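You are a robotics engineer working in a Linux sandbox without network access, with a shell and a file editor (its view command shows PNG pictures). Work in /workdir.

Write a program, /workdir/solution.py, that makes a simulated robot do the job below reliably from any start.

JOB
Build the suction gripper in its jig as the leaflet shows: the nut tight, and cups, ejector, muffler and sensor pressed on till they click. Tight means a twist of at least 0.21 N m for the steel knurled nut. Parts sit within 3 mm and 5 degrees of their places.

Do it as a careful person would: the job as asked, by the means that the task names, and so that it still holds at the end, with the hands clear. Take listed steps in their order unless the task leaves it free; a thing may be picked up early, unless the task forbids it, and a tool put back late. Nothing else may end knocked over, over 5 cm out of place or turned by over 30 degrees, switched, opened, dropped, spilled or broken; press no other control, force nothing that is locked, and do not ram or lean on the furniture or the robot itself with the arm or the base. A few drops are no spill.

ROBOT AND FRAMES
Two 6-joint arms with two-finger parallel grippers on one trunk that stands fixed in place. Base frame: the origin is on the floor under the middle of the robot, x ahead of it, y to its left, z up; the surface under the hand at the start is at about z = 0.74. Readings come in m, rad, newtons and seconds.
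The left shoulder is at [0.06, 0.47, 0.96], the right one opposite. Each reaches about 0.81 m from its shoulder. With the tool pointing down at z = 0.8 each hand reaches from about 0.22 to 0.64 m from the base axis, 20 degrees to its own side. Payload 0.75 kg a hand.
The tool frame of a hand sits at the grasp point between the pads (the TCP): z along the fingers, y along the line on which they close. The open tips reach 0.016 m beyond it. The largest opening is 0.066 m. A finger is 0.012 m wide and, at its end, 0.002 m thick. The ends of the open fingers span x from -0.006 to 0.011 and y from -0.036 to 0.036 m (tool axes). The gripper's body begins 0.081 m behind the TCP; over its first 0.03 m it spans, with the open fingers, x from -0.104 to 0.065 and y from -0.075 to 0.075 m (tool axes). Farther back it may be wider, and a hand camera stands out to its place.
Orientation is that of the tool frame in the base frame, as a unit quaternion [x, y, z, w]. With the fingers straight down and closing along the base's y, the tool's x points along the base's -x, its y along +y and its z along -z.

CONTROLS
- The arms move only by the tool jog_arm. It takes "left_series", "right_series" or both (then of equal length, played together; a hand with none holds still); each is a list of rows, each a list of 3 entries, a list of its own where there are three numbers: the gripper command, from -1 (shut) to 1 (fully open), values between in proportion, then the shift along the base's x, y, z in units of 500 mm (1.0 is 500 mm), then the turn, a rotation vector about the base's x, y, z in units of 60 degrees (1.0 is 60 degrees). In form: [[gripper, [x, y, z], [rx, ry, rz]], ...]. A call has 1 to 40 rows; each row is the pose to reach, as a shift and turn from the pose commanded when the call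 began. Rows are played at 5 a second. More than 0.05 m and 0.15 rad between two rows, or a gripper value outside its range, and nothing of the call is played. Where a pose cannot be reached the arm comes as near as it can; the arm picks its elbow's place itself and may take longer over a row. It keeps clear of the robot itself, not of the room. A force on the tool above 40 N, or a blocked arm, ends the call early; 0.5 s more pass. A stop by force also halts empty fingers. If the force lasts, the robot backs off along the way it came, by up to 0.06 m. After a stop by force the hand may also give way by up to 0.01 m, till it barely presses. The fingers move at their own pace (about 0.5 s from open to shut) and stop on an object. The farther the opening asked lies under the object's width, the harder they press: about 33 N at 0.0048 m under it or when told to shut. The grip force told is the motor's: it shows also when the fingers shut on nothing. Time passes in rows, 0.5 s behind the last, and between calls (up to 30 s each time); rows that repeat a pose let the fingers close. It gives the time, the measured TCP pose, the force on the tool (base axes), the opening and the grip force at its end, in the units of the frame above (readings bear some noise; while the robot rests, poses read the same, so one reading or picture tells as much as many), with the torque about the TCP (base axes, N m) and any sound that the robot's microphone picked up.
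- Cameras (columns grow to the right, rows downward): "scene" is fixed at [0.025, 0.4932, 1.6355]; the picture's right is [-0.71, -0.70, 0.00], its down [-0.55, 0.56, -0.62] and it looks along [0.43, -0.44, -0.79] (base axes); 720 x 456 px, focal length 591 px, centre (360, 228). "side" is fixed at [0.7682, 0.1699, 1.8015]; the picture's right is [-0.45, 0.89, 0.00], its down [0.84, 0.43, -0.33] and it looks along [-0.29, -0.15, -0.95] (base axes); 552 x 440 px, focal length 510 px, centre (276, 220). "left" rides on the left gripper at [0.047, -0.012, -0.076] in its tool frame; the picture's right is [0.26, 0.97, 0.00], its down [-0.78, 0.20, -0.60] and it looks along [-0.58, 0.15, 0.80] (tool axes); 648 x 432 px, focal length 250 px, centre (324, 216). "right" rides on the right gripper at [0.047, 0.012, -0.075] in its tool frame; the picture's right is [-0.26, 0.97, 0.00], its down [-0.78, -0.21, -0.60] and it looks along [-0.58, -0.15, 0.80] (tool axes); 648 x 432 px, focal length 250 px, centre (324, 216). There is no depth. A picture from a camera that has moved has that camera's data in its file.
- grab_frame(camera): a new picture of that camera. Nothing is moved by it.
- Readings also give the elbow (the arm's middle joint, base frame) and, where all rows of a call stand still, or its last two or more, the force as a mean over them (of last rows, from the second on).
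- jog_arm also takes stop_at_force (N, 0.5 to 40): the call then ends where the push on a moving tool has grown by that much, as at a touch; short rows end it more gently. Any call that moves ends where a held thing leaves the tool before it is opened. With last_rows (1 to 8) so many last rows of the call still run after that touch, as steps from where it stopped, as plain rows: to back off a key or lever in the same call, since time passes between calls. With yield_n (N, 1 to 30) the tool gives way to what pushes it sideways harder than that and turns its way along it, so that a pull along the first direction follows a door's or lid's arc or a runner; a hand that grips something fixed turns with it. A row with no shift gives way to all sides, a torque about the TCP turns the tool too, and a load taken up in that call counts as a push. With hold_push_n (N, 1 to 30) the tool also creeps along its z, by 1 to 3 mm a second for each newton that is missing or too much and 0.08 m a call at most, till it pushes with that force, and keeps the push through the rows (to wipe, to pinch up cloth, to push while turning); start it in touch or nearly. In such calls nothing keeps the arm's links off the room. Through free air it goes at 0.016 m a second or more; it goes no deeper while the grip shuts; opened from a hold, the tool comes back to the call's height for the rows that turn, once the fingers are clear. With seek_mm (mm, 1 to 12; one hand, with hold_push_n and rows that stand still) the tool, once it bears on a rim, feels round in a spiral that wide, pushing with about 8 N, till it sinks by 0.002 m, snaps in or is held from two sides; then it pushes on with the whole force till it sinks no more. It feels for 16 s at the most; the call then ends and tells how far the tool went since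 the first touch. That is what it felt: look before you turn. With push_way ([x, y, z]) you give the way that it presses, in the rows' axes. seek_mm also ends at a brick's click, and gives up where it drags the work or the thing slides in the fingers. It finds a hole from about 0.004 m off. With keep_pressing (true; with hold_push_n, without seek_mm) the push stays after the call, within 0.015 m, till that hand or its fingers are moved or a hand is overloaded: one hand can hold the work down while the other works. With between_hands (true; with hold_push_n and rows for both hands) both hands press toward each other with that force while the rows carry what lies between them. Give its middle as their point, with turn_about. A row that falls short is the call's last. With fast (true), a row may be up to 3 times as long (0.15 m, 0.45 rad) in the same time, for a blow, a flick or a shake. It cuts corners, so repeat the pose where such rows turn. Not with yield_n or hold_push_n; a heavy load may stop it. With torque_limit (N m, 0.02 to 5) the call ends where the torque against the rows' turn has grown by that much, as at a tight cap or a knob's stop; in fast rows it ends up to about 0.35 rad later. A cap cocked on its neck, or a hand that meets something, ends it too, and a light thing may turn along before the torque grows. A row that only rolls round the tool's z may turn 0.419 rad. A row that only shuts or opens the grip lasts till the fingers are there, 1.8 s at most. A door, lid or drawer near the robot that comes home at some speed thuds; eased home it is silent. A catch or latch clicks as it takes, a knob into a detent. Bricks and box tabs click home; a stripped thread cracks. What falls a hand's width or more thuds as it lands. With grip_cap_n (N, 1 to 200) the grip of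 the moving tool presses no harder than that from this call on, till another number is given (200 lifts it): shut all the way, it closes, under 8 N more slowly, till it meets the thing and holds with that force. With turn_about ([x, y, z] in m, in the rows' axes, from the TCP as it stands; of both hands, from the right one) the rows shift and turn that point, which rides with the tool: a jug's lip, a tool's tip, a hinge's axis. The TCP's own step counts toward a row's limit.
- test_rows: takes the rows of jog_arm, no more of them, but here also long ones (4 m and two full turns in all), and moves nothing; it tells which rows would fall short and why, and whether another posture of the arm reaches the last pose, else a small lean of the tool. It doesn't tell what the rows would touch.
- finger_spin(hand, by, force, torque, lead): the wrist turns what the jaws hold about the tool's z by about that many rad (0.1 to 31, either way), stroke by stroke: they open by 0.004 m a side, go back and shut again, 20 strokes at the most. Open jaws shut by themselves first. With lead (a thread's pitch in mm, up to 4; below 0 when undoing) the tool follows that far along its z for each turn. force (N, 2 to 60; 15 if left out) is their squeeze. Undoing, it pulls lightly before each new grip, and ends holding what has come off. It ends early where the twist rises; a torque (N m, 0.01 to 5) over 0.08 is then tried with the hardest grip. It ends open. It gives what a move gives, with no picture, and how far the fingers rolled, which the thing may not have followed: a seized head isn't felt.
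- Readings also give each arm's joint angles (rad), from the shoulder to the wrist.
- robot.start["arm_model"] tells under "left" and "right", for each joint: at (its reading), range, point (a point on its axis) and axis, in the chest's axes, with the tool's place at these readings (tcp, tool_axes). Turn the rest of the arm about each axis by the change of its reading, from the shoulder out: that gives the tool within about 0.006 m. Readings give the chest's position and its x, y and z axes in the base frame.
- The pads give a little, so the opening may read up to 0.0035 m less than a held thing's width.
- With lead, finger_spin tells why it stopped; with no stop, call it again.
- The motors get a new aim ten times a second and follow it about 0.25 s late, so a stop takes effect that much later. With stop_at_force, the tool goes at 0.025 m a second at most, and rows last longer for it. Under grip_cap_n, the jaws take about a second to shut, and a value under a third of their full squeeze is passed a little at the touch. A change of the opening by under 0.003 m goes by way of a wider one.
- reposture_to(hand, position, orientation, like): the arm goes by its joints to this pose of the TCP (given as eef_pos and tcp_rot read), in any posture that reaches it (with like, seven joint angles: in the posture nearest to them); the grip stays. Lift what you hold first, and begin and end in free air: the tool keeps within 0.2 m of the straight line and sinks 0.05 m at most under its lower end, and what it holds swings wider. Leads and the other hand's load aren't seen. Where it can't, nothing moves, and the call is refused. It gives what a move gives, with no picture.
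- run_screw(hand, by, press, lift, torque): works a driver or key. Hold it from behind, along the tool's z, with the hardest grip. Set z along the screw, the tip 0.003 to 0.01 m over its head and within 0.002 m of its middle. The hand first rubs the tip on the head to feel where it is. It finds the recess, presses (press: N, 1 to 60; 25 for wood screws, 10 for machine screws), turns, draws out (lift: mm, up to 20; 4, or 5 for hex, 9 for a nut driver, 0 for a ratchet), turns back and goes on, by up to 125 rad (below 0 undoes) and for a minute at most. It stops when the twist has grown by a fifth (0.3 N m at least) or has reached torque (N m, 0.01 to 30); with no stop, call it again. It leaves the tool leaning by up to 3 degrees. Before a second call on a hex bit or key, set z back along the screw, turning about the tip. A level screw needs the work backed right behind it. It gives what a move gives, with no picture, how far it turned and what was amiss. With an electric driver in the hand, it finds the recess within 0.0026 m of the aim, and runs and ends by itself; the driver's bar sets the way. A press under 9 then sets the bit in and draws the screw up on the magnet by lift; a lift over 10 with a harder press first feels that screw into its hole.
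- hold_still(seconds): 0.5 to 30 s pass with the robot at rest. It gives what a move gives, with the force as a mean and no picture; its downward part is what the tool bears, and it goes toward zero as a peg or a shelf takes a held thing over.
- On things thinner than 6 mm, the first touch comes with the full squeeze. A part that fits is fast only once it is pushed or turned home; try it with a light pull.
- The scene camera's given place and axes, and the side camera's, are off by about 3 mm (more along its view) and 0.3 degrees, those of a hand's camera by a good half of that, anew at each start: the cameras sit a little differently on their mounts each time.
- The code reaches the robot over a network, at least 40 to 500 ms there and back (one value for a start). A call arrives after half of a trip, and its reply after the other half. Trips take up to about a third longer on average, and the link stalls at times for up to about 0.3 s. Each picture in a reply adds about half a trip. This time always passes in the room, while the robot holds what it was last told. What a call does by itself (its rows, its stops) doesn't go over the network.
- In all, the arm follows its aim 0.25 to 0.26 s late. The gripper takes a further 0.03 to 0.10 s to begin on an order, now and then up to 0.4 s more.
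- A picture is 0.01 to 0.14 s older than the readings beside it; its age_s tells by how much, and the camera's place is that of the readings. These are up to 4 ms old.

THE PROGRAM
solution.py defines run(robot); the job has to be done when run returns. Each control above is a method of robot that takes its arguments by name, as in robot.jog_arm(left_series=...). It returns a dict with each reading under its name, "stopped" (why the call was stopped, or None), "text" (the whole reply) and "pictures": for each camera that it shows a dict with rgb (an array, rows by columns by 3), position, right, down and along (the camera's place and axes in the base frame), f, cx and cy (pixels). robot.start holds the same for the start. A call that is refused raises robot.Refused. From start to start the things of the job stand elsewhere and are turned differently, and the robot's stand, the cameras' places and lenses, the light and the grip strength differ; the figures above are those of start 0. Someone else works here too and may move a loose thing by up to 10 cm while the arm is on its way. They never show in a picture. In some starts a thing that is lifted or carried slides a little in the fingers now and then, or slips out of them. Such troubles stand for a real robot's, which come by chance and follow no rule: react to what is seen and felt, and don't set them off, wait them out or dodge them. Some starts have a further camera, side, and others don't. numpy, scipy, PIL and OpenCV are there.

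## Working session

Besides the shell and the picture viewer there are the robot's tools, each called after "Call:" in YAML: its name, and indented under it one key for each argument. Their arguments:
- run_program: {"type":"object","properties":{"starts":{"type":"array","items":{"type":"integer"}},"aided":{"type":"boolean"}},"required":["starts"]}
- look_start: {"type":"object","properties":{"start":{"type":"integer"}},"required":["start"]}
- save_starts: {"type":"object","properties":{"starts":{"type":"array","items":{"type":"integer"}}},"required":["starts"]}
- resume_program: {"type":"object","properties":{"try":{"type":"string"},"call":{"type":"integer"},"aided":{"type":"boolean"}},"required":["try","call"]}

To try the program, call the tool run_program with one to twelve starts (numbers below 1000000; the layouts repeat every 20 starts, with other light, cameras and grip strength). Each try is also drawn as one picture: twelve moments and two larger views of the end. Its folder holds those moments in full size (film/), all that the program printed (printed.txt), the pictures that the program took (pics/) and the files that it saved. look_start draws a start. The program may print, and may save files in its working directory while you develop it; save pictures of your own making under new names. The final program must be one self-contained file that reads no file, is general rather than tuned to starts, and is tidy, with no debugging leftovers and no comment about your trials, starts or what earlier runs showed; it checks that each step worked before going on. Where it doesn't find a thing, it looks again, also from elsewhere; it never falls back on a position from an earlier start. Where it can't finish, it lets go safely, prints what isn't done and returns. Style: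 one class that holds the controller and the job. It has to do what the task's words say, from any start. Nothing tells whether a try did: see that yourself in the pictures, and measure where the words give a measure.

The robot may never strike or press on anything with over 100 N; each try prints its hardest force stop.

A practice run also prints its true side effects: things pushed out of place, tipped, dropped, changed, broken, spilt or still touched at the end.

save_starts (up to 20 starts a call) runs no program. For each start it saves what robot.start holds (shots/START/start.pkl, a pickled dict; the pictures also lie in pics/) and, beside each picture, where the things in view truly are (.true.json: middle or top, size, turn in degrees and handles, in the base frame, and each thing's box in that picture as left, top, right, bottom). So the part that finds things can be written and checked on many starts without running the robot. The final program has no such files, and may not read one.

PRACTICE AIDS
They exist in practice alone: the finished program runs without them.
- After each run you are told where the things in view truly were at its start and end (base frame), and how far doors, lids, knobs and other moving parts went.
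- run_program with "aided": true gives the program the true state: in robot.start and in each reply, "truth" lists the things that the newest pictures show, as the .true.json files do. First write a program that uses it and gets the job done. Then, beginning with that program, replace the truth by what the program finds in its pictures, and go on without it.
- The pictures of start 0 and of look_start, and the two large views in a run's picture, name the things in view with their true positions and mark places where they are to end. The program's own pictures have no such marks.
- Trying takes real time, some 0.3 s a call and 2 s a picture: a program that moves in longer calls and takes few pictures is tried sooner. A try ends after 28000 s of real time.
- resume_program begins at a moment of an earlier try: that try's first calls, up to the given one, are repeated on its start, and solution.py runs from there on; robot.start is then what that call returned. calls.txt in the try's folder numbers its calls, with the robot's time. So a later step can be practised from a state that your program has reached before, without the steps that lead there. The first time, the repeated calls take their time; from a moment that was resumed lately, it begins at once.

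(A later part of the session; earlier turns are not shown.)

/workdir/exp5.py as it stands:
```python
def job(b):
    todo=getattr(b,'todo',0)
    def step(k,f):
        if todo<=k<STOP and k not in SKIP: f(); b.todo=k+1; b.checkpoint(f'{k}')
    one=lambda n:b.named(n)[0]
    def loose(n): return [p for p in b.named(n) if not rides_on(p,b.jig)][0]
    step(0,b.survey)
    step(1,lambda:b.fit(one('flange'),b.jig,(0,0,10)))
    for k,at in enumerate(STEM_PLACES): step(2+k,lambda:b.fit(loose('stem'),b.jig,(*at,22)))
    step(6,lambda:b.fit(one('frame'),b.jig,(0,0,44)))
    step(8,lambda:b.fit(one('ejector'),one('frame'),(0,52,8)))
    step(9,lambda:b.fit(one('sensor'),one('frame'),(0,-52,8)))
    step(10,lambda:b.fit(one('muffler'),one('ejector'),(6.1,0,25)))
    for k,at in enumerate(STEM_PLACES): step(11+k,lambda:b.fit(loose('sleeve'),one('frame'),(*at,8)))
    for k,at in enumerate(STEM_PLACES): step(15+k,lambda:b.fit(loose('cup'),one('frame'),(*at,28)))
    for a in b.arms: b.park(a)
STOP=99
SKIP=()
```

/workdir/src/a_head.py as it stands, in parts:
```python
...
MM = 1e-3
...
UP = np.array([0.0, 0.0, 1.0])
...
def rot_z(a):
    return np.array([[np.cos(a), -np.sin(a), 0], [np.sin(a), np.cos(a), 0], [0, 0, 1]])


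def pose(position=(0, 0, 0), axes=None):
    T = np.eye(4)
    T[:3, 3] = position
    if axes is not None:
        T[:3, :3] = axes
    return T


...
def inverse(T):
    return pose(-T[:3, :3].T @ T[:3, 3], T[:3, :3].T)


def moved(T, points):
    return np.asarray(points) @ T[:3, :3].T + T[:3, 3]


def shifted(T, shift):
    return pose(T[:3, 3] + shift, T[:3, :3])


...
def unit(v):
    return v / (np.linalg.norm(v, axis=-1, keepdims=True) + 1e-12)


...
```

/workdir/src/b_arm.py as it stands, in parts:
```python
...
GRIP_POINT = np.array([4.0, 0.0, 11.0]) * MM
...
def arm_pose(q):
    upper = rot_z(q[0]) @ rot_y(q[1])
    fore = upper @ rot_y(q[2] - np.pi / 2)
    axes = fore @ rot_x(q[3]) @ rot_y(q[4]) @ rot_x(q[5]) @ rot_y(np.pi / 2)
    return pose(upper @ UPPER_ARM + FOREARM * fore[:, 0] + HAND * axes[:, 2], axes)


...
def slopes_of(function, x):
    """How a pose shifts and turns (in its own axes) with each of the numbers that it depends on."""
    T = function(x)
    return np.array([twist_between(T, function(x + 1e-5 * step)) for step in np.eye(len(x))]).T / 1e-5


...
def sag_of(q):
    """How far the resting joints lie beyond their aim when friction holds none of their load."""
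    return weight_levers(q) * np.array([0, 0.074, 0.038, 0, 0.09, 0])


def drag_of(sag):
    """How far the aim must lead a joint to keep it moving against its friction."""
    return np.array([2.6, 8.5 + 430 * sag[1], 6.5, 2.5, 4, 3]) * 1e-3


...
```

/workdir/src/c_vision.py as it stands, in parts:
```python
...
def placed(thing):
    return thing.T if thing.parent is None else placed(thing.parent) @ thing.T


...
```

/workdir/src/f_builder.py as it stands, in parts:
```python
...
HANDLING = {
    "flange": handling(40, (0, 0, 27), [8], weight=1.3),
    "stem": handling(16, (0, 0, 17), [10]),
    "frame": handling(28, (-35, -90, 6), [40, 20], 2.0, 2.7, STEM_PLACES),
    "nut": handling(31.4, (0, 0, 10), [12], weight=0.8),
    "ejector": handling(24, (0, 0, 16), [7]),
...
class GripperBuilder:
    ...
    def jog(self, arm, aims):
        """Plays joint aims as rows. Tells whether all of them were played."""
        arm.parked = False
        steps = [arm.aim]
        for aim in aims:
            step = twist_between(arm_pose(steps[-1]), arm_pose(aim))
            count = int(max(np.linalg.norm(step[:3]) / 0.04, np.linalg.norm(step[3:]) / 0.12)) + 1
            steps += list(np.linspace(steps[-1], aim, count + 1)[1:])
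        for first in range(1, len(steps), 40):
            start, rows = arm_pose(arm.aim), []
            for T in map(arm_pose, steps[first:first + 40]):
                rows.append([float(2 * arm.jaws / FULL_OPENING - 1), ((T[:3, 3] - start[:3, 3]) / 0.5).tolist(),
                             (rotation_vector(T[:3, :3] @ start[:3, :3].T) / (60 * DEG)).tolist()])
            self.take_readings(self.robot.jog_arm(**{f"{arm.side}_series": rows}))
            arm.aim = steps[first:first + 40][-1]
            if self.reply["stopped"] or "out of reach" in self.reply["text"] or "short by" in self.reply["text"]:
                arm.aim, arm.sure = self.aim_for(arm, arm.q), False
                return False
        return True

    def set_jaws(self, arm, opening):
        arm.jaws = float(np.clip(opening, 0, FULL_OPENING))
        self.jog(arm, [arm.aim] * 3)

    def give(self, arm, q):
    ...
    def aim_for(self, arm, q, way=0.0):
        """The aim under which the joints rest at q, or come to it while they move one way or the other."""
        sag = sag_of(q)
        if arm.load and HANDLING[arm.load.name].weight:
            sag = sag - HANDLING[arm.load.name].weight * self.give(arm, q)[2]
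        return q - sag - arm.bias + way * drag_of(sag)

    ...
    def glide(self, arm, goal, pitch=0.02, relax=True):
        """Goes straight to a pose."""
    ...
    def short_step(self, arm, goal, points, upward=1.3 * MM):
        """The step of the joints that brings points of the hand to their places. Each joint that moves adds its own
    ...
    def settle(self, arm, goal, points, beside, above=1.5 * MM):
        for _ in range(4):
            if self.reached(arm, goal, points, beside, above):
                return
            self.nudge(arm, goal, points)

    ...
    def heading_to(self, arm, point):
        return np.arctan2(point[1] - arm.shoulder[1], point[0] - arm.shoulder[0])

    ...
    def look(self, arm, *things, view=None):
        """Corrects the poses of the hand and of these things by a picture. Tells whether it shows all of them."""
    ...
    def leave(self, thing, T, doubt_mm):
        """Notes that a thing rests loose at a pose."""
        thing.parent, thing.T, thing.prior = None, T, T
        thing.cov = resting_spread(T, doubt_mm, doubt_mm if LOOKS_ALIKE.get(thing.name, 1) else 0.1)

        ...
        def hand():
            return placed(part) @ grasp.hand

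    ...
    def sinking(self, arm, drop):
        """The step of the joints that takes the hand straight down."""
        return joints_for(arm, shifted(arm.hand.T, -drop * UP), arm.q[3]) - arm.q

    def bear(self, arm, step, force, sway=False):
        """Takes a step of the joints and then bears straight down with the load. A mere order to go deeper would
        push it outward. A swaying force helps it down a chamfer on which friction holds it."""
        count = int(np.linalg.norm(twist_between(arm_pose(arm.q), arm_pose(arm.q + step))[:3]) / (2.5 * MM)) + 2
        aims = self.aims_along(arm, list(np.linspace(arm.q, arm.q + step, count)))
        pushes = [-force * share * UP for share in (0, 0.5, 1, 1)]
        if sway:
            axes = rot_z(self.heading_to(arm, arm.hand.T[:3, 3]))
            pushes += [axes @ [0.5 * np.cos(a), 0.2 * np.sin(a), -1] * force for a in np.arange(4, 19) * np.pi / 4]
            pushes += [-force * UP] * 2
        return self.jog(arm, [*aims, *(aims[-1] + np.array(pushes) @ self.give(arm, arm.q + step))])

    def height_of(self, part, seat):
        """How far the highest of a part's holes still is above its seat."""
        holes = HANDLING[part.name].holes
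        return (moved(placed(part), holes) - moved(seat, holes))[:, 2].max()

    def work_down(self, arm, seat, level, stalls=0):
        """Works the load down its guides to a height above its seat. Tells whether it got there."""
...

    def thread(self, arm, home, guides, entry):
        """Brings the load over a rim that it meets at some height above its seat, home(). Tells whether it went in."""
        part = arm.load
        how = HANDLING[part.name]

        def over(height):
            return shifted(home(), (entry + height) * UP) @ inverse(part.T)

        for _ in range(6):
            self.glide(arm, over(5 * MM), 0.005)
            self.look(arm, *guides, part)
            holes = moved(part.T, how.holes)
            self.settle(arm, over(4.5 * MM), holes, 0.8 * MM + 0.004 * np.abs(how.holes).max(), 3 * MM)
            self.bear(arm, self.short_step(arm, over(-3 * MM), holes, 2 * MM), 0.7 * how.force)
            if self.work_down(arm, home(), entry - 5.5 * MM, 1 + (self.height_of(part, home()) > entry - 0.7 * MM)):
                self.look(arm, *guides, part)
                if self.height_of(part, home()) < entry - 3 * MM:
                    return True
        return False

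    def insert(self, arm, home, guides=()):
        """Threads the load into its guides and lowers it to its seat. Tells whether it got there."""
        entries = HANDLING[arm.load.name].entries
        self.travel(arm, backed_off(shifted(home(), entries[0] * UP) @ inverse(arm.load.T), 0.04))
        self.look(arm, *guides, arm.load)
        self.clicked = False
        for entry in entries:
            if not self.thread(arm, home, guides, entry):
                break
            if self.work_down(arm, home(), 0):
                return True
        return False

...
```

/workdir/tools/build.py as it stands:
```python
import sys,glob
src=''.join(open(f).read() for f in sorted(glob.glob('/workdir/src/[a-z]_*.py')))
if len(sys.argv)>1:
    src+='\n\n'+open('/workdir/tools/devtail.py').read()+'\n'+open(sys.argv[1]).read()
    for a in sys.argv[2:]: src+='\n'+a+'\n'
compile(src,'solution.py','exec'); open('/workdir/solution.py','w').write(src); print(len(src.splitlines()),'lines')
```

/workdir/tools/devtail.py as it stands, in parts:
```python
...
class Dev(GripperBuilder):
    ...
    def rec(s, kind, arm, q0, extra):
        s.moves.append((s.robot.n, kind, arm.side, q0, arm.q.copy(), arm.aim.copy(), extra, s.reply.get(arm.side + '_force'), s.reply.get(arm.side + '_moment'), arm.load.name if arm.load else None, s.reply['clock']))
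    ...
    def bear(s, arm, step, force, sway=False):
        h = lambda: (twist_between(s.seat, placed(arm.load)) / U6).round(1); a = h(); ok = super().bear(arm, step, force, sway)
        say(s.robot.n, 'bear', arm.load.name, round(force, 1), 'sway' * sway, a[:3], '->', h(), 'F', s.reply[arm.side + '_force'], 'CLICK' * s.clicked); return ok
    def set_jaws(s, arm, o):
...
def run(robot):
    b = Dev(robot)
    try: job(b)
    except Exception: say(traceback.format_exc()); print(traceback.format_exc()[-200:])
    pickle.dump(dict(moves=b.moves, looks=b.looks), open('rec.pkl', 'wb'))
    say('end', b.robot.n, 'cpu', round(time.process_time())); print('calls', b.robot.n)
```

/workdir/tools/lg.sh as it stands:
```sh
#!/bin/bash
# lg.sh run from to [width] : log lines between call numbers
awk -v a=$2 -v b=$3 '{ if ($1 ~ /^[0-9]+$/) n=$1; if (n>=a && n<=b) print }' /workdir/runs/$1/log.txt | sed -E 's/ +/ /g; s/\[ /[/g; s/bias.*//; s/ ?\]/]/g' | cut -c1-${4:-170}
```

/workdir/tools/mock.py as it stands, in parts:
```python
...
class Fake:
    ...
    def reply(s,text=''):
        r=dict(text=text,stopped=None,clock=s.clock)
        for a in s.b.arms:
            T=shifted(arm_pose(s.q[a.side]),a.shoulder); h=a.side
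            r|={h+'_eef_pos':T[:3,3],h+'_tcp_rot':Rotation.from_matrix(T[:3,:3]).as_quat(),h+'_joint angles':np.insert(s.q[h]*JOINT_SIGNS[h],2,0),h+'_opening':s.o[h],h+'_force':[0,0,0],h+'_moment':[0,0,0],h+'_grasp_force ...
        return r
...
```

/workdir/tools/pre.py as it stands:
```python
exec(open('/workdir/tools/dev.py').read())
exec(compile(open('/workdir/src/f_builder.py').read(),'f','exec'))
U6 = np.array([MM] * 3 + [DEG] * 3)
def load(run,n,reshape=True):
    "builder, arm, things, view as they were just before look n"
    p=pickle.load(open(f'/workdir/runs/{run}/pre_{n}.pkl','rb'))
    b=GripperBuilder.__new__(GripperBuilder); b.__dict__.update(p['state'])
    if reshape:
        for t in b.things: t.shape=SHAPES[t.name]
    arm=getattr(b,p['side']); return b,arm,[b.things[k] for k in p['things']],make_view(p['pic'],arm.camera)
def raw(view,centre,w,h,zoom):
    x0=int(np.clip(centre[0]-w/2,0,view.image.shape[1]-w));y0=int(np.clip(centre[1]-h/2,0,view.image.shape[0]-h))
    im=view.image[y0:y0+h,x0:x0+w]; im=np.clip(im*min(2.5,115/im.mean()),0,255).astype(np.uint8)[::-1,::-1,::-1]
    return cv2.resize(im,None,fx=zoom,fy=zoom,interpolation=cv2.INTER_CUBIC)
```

```bash
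cd /workdir; sed -i "s/'sway' \* sway/'sway' * bool(sway)/" tools/devtail.py; cat > tools/sm.sh <<'E'
#!/bin/bash
# sm.sh run... : short summary
for r in "$@"; do echo "--- $r"; grep -E "${PAT:-bear|^route|checkpoint|#|match|NOT SEEN|Error|note}" /workdir/runs/$r/log.txt | sed -E 's/ +/ /g; s/\[ /[/g; s/ ?\]/]/g' | cut -c1-${W:-140} | tail -n +${FROM:-1}; done
E
chmod +x tools/sm.sh; FROM=9 tools/sm.sh 024_start{3,12,5,7}; tools/lg.sh 024_start12 60 66;  tools/lg.sh 024_start5 61 67
```

```text
--- 024_start3
=== checkpoint 0 38 clock 87.2 cpu 18 wall 98
route left flange 4.5 final tilt [37.99 38.] heading [-60. -43.56] to [539.91 33.96 750.] cpu 0.4
61 bear flange 2.8 [-0.8 -0.2 11.4] -> [1.3 -0.4 7.2 -0.2 -0.1 0.2] F [-11.4, 14.7, 6.1] 
 if todo<=k<STOP and k not in SKIP: f(); b.todo=k+1; b.checkpoint(f'{k}')
 self.bear(arm, self.sinking(arm, 1 * MM if stalls else min(left, 12 * MM)), force, sway=stalls > 0)
 File "solution.py", line 1615, in bear
 say(s.robot.n, 'bear', arm.load.name, round(force, 1), 'sway' * sway, a[:3], '->', h(), 'F', s.reply[arm.side + '_force'], 'CLICK' * s.clic
TypeError: can't multiply sequence by non-int of type 'numpy.bool'
--- 024_start12
=== checkpoint 0 38 clock 93.5 cpu 19 wall 104
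route right flange 6.4 final tilt [38. 38.] heading [-30. 40.56] to [530.8 24.86 750.] cpu 0.7
65 bear flange 2.8 [0.6 0.2 13.8] -> [0.9 -2.9 8.4 -0.8 -0.3 0.] F [3.5, 2.2, 6.1] 
 if todo<=k<STOP and k not in SKIP: f(); b.todo=k+1; b.checkpoint(f'{k}')
 self.bear(arm, self.sinking(arm, 1 * MM if stalls else min(left, 12 * MM)), force, sway=stalls > 0)
 File "solution.py", line 1615, in bear
 say(s.robot.n, 'bear', arm.load.name, round(force, 1), 'sway' * sway, a[:3], '->', h(), 'F', s.reply[arm.side + '_force'], 'CLICK' * s.clic
TypeError: can't multiply sequence by non-int of type 'numpy.bool'
--- 024_start5
39 match tray 0.73 [500.82 283.99 740.19] -11
=== checkpoint 0 40 clock 97.8 cpu 20 wall 110
route left flange 2.5 final tilt [38.01 38.] heading [-60. -50.04] to [530.76 16.98 750.] cpu 0.4
 # 58 jog_arm stopped in row 10 (left hand): the held thing left the tool; the commanded pose is now the measured one ['stopped in row 10 (l
 flange NOT SEEN [0.16 0.61] v0.7 moved [0. 0. 0. 0. 0. 0.] at [524.42 25.76 799.98] true [526. 41. 785.] yaw 2.0 tilt 0 d [1.79 14.83 -41.9
 flange NOT SEEN [0.19 0.64] v0.8 moved [0. 0. 0. 0. 0. 0.] at [538.42 9.53 784.56] true [530. 37. 786.] yaw 1.0 tilt 15 d [-7.58 26.67 -25.
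66 bear flange 2.8 [6.4 -4.8 34.6] -> [8.7 -7.3 33.6 -1.1 -1.4 0.3] F [-9.4, 7.4, 23.8] 
 if todo<=k<STOP and k not in SKIP: f(); b.todo=k+1; b.checkpoint(f'{k}')
 self.bear(arm, self.sinking(arm, 1 * MM if stalls else min(left, 12 * MM)), force, sway=stalls > 0)
 File "solution.py", line 1615, in bear
 say(s.robot.n, 'bear', arm.load.name, round(force, 1), 'sway' * sway, a[:3], '->', h(), 'F', s.reply[arm.side + '_force'], 'CLICK' * s.clic
TypeError: can't multiply sequence by non-int of type 'numpy.bool'
--- 024_start7
=== checkpoint 0 38 clock 88.4 cpu 18 wall 102
route left flange 4.2 final tilt [38. 38.] heading [-60. -43.85] to [539.51 25.57 750.] cpu 0.4
64 bear flange 2.8 [-0.7 0. 12.4] -> [-0.3 -0. 3.5 -0. -0.1 -0.] F [-7.6, 11.4, 4.5] 
66 bear flange 4.0 [-0.1 0.2 3.3] -> [0.6 -0.2 0.2 -0.1 -0.2 0.1] F [-13.7, 16.6, 6.6] 
=== checkpoint 1 71 clock 155.8 cpu 24 wall 181
route left stem 8.4 relay tilt [17.75 18.] heading [-8.1 -60.] to [380. -0. 740.] cpu 1.1
89 bear stem 0 [-0. -0.4 5.2] -> [1.1 0. 0. 0.1 -0.2 -0.2] F [-5.5, 7.2, 6.4] 
route right stem 3.5 final tilt [30. 30.] heading [59.81 46.15] to [572.32 -63.78 762.] cpu 0.5
112 bear stem 2.8 [-0.4 -0.2 15.3] -> [-0.1 -1.1 4.9 -0.1 0. 0.2] F [-0.3, -0.7, 4.6] 
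114 bear stem 4.0 [-1.3 0.2 4.6] -> [-0.3 -0.5 0.9 0.1 0.4 0.3] F [0.2, 0.2, 7.5] 
=== checkpoint 2 119 clock 246.4 cpu 33 wall 285
route left stem 6.3 relay tilt [13.75 14.] heading [-8.31 -60.] to [380. -0. 740.] cpu 1.1
138 bear stem 0 [0.2 0.1 6.5] -> [0.9 0.1 0.3 0.1 -0.3 0.1] F [-3.9, 5.5, 6.3] 
route right stem 2.0 final tilt [25.98 26.] heading [60.06 46.15] to [510.33 -65.03 762.] cpu 0.5
161 bear stem 2.8 [0.5 -0.1 16.1] -> [0.2 -0.9 6.3 -0.3 0.3 0.1] F [-1.5, -0.9, 3.2] 
 if todo<=k<STOP and k not in SKIP: f(); b.todo=k+1; b.checkpoint(f'{k}')
 self.bear(arm, self.sinking(arm, 1 * MM if stalls else min(left, 12 * MM)), force, sway=stalls > 0)
 File "solution.py", line 1615, in bear
 say(s.robot.n, 'bear', arm.load.name, round(force, 1), 'sway' * sway, a[:3], '->', h(), 'F', s.reply[arm.side + '_force'], 'CLICK' * s.clic
TypeError: can't multiply sequence by non-int of type 'numpy.bool'
60 glide right by [3.68 12.73 -36.2] miss [-0.03 1.22 3.71] qerr [2. -5. -3. -4. 3. 4.] F [-18.5, -12.8, -0.1]
61 look right anch hand [-0.39 0.16 0.4 -0.05 -0.04 -0.] sup 0.82
 flange ok [0.83 0.96] v1.0 moved [-0.04 0. 0.02 -0.01 0.01 0.] at [531.02 25.46 766.18] true [535. 31. 793.] yaw 91.0 tilt 0 d [4.02 5.54 -0.18]
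62 nudge [0.21 0.6 3.68] -> [-0.9 -0.89 -1.41] want [0. 3. 5. 0. -6. -4.] got [0. 1. 14. 0. -9. -9.]
63 nudge [-0.9 -0.89 -1.41] -> [1.13 0.52 0.07] want [-0. -0. 0. 5. -8. -1.] got [-1. -0. 1. 8. -11. -3.]
64 nudge [1.13 0.52 0.07] -> [-0.17 0.6 1.31] want [0. 0. -2. -0. 8. 2.] got [0. 1. -7. -1. 13. 5.]
65 bear flange 2.8 [0.6 0.2 13.8] -> [0.9 -2.9 8.4 -0.8 -0.3 0.] F [3.5, 2.2, 6.1] 
Traceback (most recent call last):
 File "solution.py", line 1647, in run
 try: job(b)
 ~~~^^^
 File "solution.py", line 1659, in job
 step(1,lambda:b.fit(one('flange'),b.jig,(0,0,10)))
 ~~~~^^^^^^^^^^^^^^^^^^^^^^^^^^^^^^^^^^^^^^^^^^^^^^
 File "solution.py", line 1655, in step
 if todo<=k<STOP and k not in SKIP: f(); b.todo=k+1; b.checkpoint(f'{k}')
 ~^^
 File "solution.py", line 1659, in <lambda>
 step(1,lambda:b.fit(one('flange'),b.jig,(0,0,10)))
 ~~~~~^^^^^^^^^^^^^^^^^^^^^^^^^^^^^^
 File "solution.py", line 1547, in fit
 if not self.insert(arm, lambda: placed(base) @ local, guides):
 ~~~~~~~~~~~^^^^^^^^^^^^^^^^^^^^^^^^^^^^^^^^^^^^^^^^^^^
 File "solution.py", line 1612, in insert
 s.seat = home(); return super().insert(arm, home, *a)
 ~~~~~~~~~~~~~~^^^^^^^^^^^^^^^
 File "solution.py", line 1484, in insert
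 if not self.thread(arm, home, guides, entry):
 ~~~~~~~~~~~^^^^^^^^^^^^^^^^^^^^^^^^^^
 File "solution.py", line 1471, in thread
 if self.work_down(arm, home(), entry - 5.5 * MM, 1 + (self.height_of(part, home()) > entry - 0.7 * MM)):
 ~~~~~~~~~~~~~~^^^^^^^^^^^^^^^^^^^^^^^^^^^^^^^^^^^^^^^^^^^^^^^^^^^^^^^^^^^^^^^^^^^^^^^^^^^^^^^^^^^^^^
 File "solution.py", line 1453, in work_down
 self.bear(arm, self.sinking(arm, 1 * MM if stalls else min(left, 12 * MM)), force, sway=stalls > 0)
 ~~~~~~~~~^^^^^^^^^^^^^^^^^^^^^^^^^^^^^^^^^^^^^^^^^^^^^^^^^^^^^^^^^^^^^^^^^^^^^^^^^^^^^^^^^^^^^^^^^^
 File "solution.py", line 1615, in bear
 say(s.robot.n, 'bear', arm.load.name, round(force, 1), 'sway' * sway, a[:3], '->', h(), 'F', s.reply[arm.side + '_force'], 'CLICK' * s.clicked); return ok
 ~~~~~~~^~~~~~
TypeError: can't multiply sequence by non-int of type 'numpy.bool'

end 66 cpu 24
61 look left anch hand [-0.41 -0.07 -0.2 -0.03 0.01 0.05] sup 0.57
 flange NOT SEEN [0.19 0.64] v0.8 moved [0. 0. 0. 0. 0. 0.] at [538.42 9.53 784.56] true [530. 37. 786.] yaw 1.0 tilt 15 d [-7.58 26.67 -25.53]
62 nudge [7.67 -7.45 22.06] -> [6.93 -6.62 21.81] want [0. 25. -3. 20. 27. -15.] got [0. 3. -12. 18. 22. -16.]
63 nudge [6.93 -6.62 21.81] -> [8.02 -7.64 21.66] want [-0. 18. 24. -12. -15. 16.] got [-1. -1. 8. -9. -21. 7.]
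64 nudge [8.02 -7.64 21.66] -> [6.72 -6.14 22.07] want [0. 17. 19. -1. 6. 6.] got [1. -4. 4. 1. 7. 2.]
65 nudge [6.72 -6.14 22.07] -> [5.96 -5.35 22.1] want [0. 29. 0. 10. 19. -8.] got [0. 1. -7. 12. 17. -12.]
66 bear flange 2.8 [6.4 -4.8 34.6] -> [8.7 -7.3 33.6 -1.1 -1.4 0.3] F [-9.4, 7.4, 23.8] 
Traceback (most recent call last):
 File "solution.py", line 1647, in run
 try: job(b)
 ~~~^^^
 File "solution.py", line 1659, in job
 step(1,lambda:b.fit(one('flange'),b.jig,(0,0,10)))
 ~~~~^^^^^^^^^^^^^^^^^^^^^^^^^^^^^^^^^^^^^^^^^^^^^^
 File "solution.py", line 1655, in step
 if todo<=k<STOP and k not in SKIP: f(); b.todo=k+1; b.checkpoint(f'{k}')
 ~^^
 File "solution.py", line 1659, in <lambda>
 step(1,lambda:b.fit(one('flange'),b.jig,(0,0,10)))
 ~~~~~^^^^^^^^^^^^^^^^^^^^^^^^^^^^^^
 File "solution.py", line 1547, in fit
 if not self.insert(arm, lambda: placed(base) @ local, guides):
 ~~~~~~~~~~~^^^^^^^^^^^^^^^^^^^^^^^^^^^^^^^^^^^^^^^^^^^
 File "solution.py", line 1612, in insert
 s.seat = home(); return super().insert(arm, home, *a)
 ~~~~~~~~~~~~~~^^^^^^^^^^^^^^^
 File "solution.py", line 1484, in insert
 if not self.thread(arm, home, guides, entry):
 ~~~~~~~~~~~^^^^^^^^^^^^^^^^^^^^^^^^^^
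 File "solution.py", line 1471, in thread
 if self.work_down(arm, home(), entry - 5.5 * MM, 1 + (self.height_of(part, home()) > entry - 0.7 * MM)):
 ~~~~~~~~~~~~~~^^^^^^^^^^^^^^^^^^^^^^^^^^^^^^^^^^^^^^^^^^^^^^^^^^^^^^^^^^^^^^^^^^^^^^^^^^^^^^^^^^^^^^
 File "solution.py", line 1453, in work_down
 self.bear(arm, self.sinking(arm, 1 * MM if stalls else min(left, 12 * MM)), force, sway=stalls > 0)
 ~~~~~~~~~^^^^^^^^^^^^^^^^^^^^^^^^^^^^^^^^^^^^^^^^^^^^^^^^^^^^^^^^^^^^^^^^^^^^^^^^^^^^^^^^^^^^^^^^^^
 File "solution.py", line 1615, in bear
 say(s.robot.n, 'bear', arm.load.name, round(force, 1), 'sway' * sway, a[:3], '->', h(), 'F', s.reply[arm.side + '_force'], 'CLICK' * s.clicked); return ok
 ~~~~~~~^~~~~~
TypeError: can't multiply sequence by non-int of type 'numpy.bool'

end 67 cpu 26
```

```bash
cd /workdir; sed -i 's/else. print.*$//' tools/lg.sh; sed -i 's#| sed -E#| grep -vE "^ +(File|~|\\^|if todo|step|try:|self\\.|s\\.|say|if )|^Traceback|\\^\\^\\^" | sed -E#' tools/lg.sh; cat > /tmp/t4.py <<'E'
exec(open('/workdir/tools/pre.py').read())
import sys
run=sys.argv[1]; R=pickle.load(open(f'runs/{run}/rec.pkl','rb'))
for m in R['moves']:
    n,kind,side,q0,q1,aim,aims,F,M,load,t=m
    if n in map(int,sys.argv[2:]):
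        sag=sag_of(q0); print(n,side,'q',q0.round(2),'sag',(sag*1e3).round(0),'drag',(drag_of(sag)*1e3).round(0),'F',F)
        J=arm_pose(q0)[:3,:3]@slopes_of(lambda q:arm_pose(q)@pose(GRIP_POINT+[0.01,0,0.02]),q0)[:3]; J=rot_z(-q0[0])@J
        print(' J radial',J[0].round(2),'tang',J[1].round(2),'z',J[2].round(2))
        for a in aims[[0,1,2,len(aims)//2,-5,-4,-1]]: print('   aim',((a-q0+sag)*1e3).round(0))
        print('   got',((q1-q0)*1e3).round(0),'tip',(J@(q1-q0)*1e3).round(1))
E
python3 /tmp/t4.py 024_start12 65 66; python3 /tmp/t4.py 024_start3 61 62;  python3 /tmp/t4.py 024_start7 64 112 161
```

```text
65 right q [ 0.69  1.14  0.68  0.56  0.86 -0.98] sag [ 0. 32.  7.  0.  3.  0.] drag [ 3. 22.  7.  2.  4.  3.] F [3.5, 2.2, 6.1]
 J radial [-0.09 -0.19 -0.26  0.02 -0.21 -0.01] tang [0.69 0.   0.   0.16 0.08 0.01] z [ 0.   -0.69 -0.39  0.08 -0.07 -0.  ]
   aim [-0.  1.  2.  4. -5. -2.]
   aim [-0. 13. -4.  4. -5. -2.]
   aim [-0. 25. -9.  3. -4. -1.]
   aim [ -0.  38. -13.   3. -10.  -4.]
   aim [ -0.  42. -15.   3. -11.  -5.]
   aim [ -0.  42. -15.   3. -11.  -5.]
   aim [ -0.  49. -10.   0.  -6.  -5.]
   got [ -1.  13.  -5.   1. -17. -12.] tip [ 2.5 -1.7 -5.4]
66 right q [ 0.68  1.15  0.68  0.56  0.85 -0.99] sag [ 0. 33.  7.  0.  3.  0.] drag [ 3. 22.  7.  2.  4.  3.] F [-2.7, -2.6, 9.2]
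 J radial [-0.08 -0.2  -0.27  0.02 -0.2  -0.01] tang [ 0.69 -0.    0.    0.16  0.08  0.01] z [ 0.   -0.69 -0.39  0.08 -0.08 -0.  ]
   aim [ 0. 37. -5. -1. 11.  7.]
   aim [-0. 31. -4.  2.  3.  3.]
   aim [-0. 25. -3.  6. -4. -1.]
   aim [ -0.  40.   4.   2. -10.  -6.]
   aim [ -0.  40.   4.   2. -10.  -6.]
   aim [13. 41.  5.  3. -3. -3.]
   aim [-0. 43.  7.  0.  6. -2.]
   got [ -3.   1.   5.  10. -15. -18.] tip [ 2.5 -2.2 -0.2]
61 left q [-0.89  0.98  0.99  0.68  0.82 -1.29] sag [ 0. 31.  6.  0.  2.  0.] drag [ 3. 22.  7.  2.  4.  3.] F [-11.4, 14.7, 6.1]
 J radial [-0.1  -0.19 -0.31  0.04 -0.21 -0.01] tang [ 0.64 -0.   -0.    0.14  0.1   0.01] z [-0.   -0.64 -0.36  0.09 -0.04 -0.  ]
   aim [-1. -8.  2. 10.  2. -8.]
   aim [-0.  4. -2.  8. -1. -7.]
   aim [-0. 17. -5.  6. -3. -7.]
   aim [ -0.  30.  -7.  18. -12. -20.]
   aim [ -0.  30.  -7.  18. -12. -20.]
   aim [ -0.  30.  -7.  18. -12. -20.]
   aim [ -0.  36.  -3.  15.  -9. -20.]
   got [  1.  12.  -7.  10.  -6. -14.] tip [ 1.4  1.5 -4.2]
62 left q [-0.89  1.    0.99  0.69  0.82 -1.31] sag [ 0. 31.  6.  0.  2.  0.] drag [ 3. 22.  7.  2.  4.  3.] F [-11.2, 14.4, 3.5]
 J radial [-0.1  -0.2  -0.31  0.04 -0.2  -0.01] tang [0.64 0.   0.   0.14 0.1  0.01] z [-0.   -0.64 -0.36  0.09 -0.04 -0.  ]
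   aim [-1. 24.  5.  5. -3. -6.]
   aim [-1. 20.  3.  5. -3. -6.]
   aim [-0. 17.  1.  6. -3. -7.]
   aim [  0.  29.   6.   4. -12. -11.]
   aim [  0.  29.   6.   4. -12. -11.]
   aim [11. 29.  7.  5. -6. -9.]
   aim [-0. 31.  9.  2.  1. -8.]
   got [ 0. 11.  0.  2. -5. -4.] tip [-1.1 -0.2 -6.7]
64 left q [-0.9   0.96  1.04  0.69  0.77 -1.26] sag [ 0. 31.  6.  0.  2.  0.] drag [ 3. 22.  7.  2.  4.  3.] F [-7.6, 11.4, 4.5]
 J radial [-0.09 -0.19 -0.31  0.04 -0.2  -0.01] tang [ 0.64  0.   -0.    0.13  0.1   0.01] z [-0.   -0.64 -0.37  0.09 -0.05 -0.  ]
   aim [ 0. -2. -4.  6.  2. -4.]
   aim [ 0. 10. -4.  5.  1. -4.]
   aim [ 0. 21. -4.  5. -1. -4.]
   aim [  0.  35.  -4.  18. -12. -20.]
   aim [  0.  35.  -4.  18. -12. -20.]
   aim [  0.  35.  -4.  18. -12. -20.]
   aim [  0.  42.   0.  15.  -9. -20.]
   got [ -0.  17.  -0.  15. -14. -18.] tip [ 0.3  0.2 -8.9]
112 right q [ 0.66  0.93  1.03  0.09  0.7  -0.24] sag [ 0. 31.  6.  0.  4.  0.] drag [ 3. 22.  7.  2.  4.  3.] F [-0.3, -0.7, 4.6]
 J radial [-0.01 -0.19 -0.32  0.   -0.21 -0.  ] tang [ 0.65 -0.   -0.    0.16  0.02  0.01] z [-0.   -0.65 -0.37  0.01 -0.09 -0.  ]
   aim [ 1.  1.  2.  2. -3. -5.]
   aim [ 1. 11.  2.  3. -4. -6.]
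   aim [ 1. 22.  2.  4. -4. -6.]
   aim [  1.  33.   2.   8. -16. -13.]
   aim [  1.  37.   2.   9. -19. -15.]
   aim [  1.  37.   2.   9. -19. -15.]
   aim [  1.  43.   6.   8. -12. -15.]
   got [ -2.  19.   1.   5. -20. -15.] tip [  0.5  -0.7 -10.4]
161 right q [ 0.74  0.79  1.28  0.03  0.64 -0.13] sag [ 0. 28.  6.  0.  4.  0.] drag [ 3. 21.  7.  2.  4.  3.] F [-1.5, -0.9, 3.2]
 J radial [-0.   -0.19 -0.36  0.   -0.22 -0.  ] tang [ 0.6  -0.   -0.    0.15  0.    0.01] z [ 0.   -0.6  -0.35  0.   -0.08 -0.  ]
   aim [ 1.  2. -0. -1.  1. -0.]
   aim [ 0. 11. -1. -0. -1. -2.]
   aim [ 0. 21. -1.  1. -2. -3.]
   aim [  0.  33.  -1.   1. -11.  -3.]
   aim [  0.  38.  -1.   1. -14.  -3.]
   aim [  0.  38.  -1.   1. -14.  -3.]
   aim [ 0. 44.  3.  1. -8. -3.]
   got [ -0.  18.   2.  -4. -17.  -1.] tip [-0.2 -0.8 -9.7]
```

```bash
cd /workdir; python3 - <<'E'
p='src/f_builder.py'; s=open(p).read()
a=s.index("    def thread(self"); b=s.index("    def insert(self")
s=s[:a]+'''    def thread(self, arm, home, guides, entry):
        """Brings the load over a rim that it meets at some height above its seat, home(). Tells whether it went in.
        A touch swings the leaning hand outward, and friction locks it against going back, so it lands a little short."""
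        part = arm.load
        how = HANDLING[part.name]
        outward, short = unit(arm.hand.T[:3, 2] * [1, 1, 0]), 1.2 * MM

        def over(height):
            return shifted(home(), (entry + height) * UP - short * outward) @ inverse(part.T)

        def beyond():
            return (placed(part)[:3, 3] - home()[:3, 3]) @ outward

        for _ in range(7):
            self.glide(arm, over(5 * MM), 0.005)
            self.look(arm, *guides, part)
            holes = moved(part.T, how.holes)
            self.settle(arm, over(5 * MM), holes, 1.3 * MM, 3.5 * MM)
            self.bear(arm, self.short_step(arm, over(-3 * MM), holes, 2 * MM), 0.6 * how.force)
            if self.height_of(part, home()) > entry - 1 * MM and beyond() < -0.5 * MM:
                self.bear(arm, self.sinking(arm, 5 * MM), 0.3 * how.force)
            if self.height_of(part, home()) < entry - 0.5 * MM and self.work_down(arm, home(), entry - 5.5 * MM, 1):
                self.look(arm, *guides, part)
                if self.height_of(part, home()) < entry - 3 * MM:
                    return True
            short = np.clip(short + 0.3 * beyond(), 0, 2.5 * MM)
        return False

'''+s[b:]
s=s.replace('''            axes = rot_z(self.heading_to(arm, arm.hand.T[:3, 3]))
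            pushes += [axes @ [0.5 * np.cos(a), 0.2 * np.sin(a), -1] * force for a in np.arange(4, 19) * np.pi / 4]
''','''            axes = rot_z(self.heading_to(arm, arm.hand.T[:3, 3]))
            pushes += [axes @ [0.3 * np.cos(a) - 0.25, 0.15 * np.sin(a), -1] * force for a in np.arange(4, 15) * np.pi / 4]
''')
s=s.replace('''                arm.aim, arm.sure = self.aim_for(arm, arm.q), False
                return False
        return True
''','''                arm.aim, arm.sure = self.aim_for(arm, arm.q), False
                break
        if arm.load and arm.opening < 0.3 * arm.grasp.width:
            part, arm.load = arm.load, None
            self.leave(part, placed(part), 5)
            raise RuntimeError(f"the {part.name} slipped out of the fingers")
        return whole
''').replace('''            if self.reply["stopped"] or "out of reach" in self.reply["text"] or "short by" in self.reply["text"]:
''','''            whole = not (self.reply["stopped"] or "out of reach" in self.reply["text"] or "short by" in self.reply["text"])
            if not whole:
''')
open(p,'w').write(s)
E
python3 tools/build.py exp5.py; python3 tools/mock.py runs/023_start3/cp_38.pkl | grep  "Err\|line\|=== 18" | cut -c1-130; grep -A4 "^58 \|# 58" runs/024_start5/log.txt | cut -c1-400; python3 - <<'E'
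import pickle
R=pickle.load(open('/workdir/runs/024_start5/rec.pkl','rb'))
E
grep -n "^5[6-9] \|^6[01] " runs/024_start5/calls.txt | cut -c1-300
```

```text
1682 lines
=== 18 416 clock 988 cpu 29
   # 58 jog_arm stopped in row 10 (left hand): the held thing left the tool; the commanded pose is now the measured one ['stopped in row 10 (left hand): the held thing left the tool; the commanded pose is now the measured one']
58 travel left tcp [522.55  29.67 838.44] q [-0.69  0.73  1.35 -0.43  0.41  0.63] miss [ 0.4  -1.69  3.52] t 138.8
59 look left anch hand [-0.39 -0.09 -0.37 -0.04 -0.39  0.02] sup 0.56
       flange NOT SEEN [0.16 0.61] v0.7 moved [0. 0. 0. 0. 0. 0.] at [524.42  25.76 799.98] true [526.  41. 785.] yaw 2.0 tilt 0 d [  1.79  14.83 -41.97]
60 glide left by [  6.63  -9.38 -36.91] miss [ 6.52 -6.32 20.66] qerr [ -2. -22. -14.  11. -11. -19.] F [3.4, -1.5, 8.0]
61 look left anch hand [-0.41 -0.07 -0.2  -0.03  0.01  0.05] sup 0.57
56:56 130.1 s grab_frame
57:57 135.4 s jog_arm
58:58 138.8 s jog_arm
59:59 138.9 s grab_frame
60:60 142.9 s jog_arm
61:61 143.1 s grab_frame
```

```bash
cd /workdir; ls; wc -l src/*.py exp5.py
```

```text
exp1.py
exp2.py
exp3.py
exp4.py
exp5.py
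exp6.py
pics
runs
shots
solution.py
src
start0
tools
v
   88 src/a_head.py
  125 src/b_arm.py
  340 src/c_vision.py
  140 src/d_shapes.py
  154 src/e_search.py
  719 src/f_builder.py
   18 exp5.py
 1584 total
```

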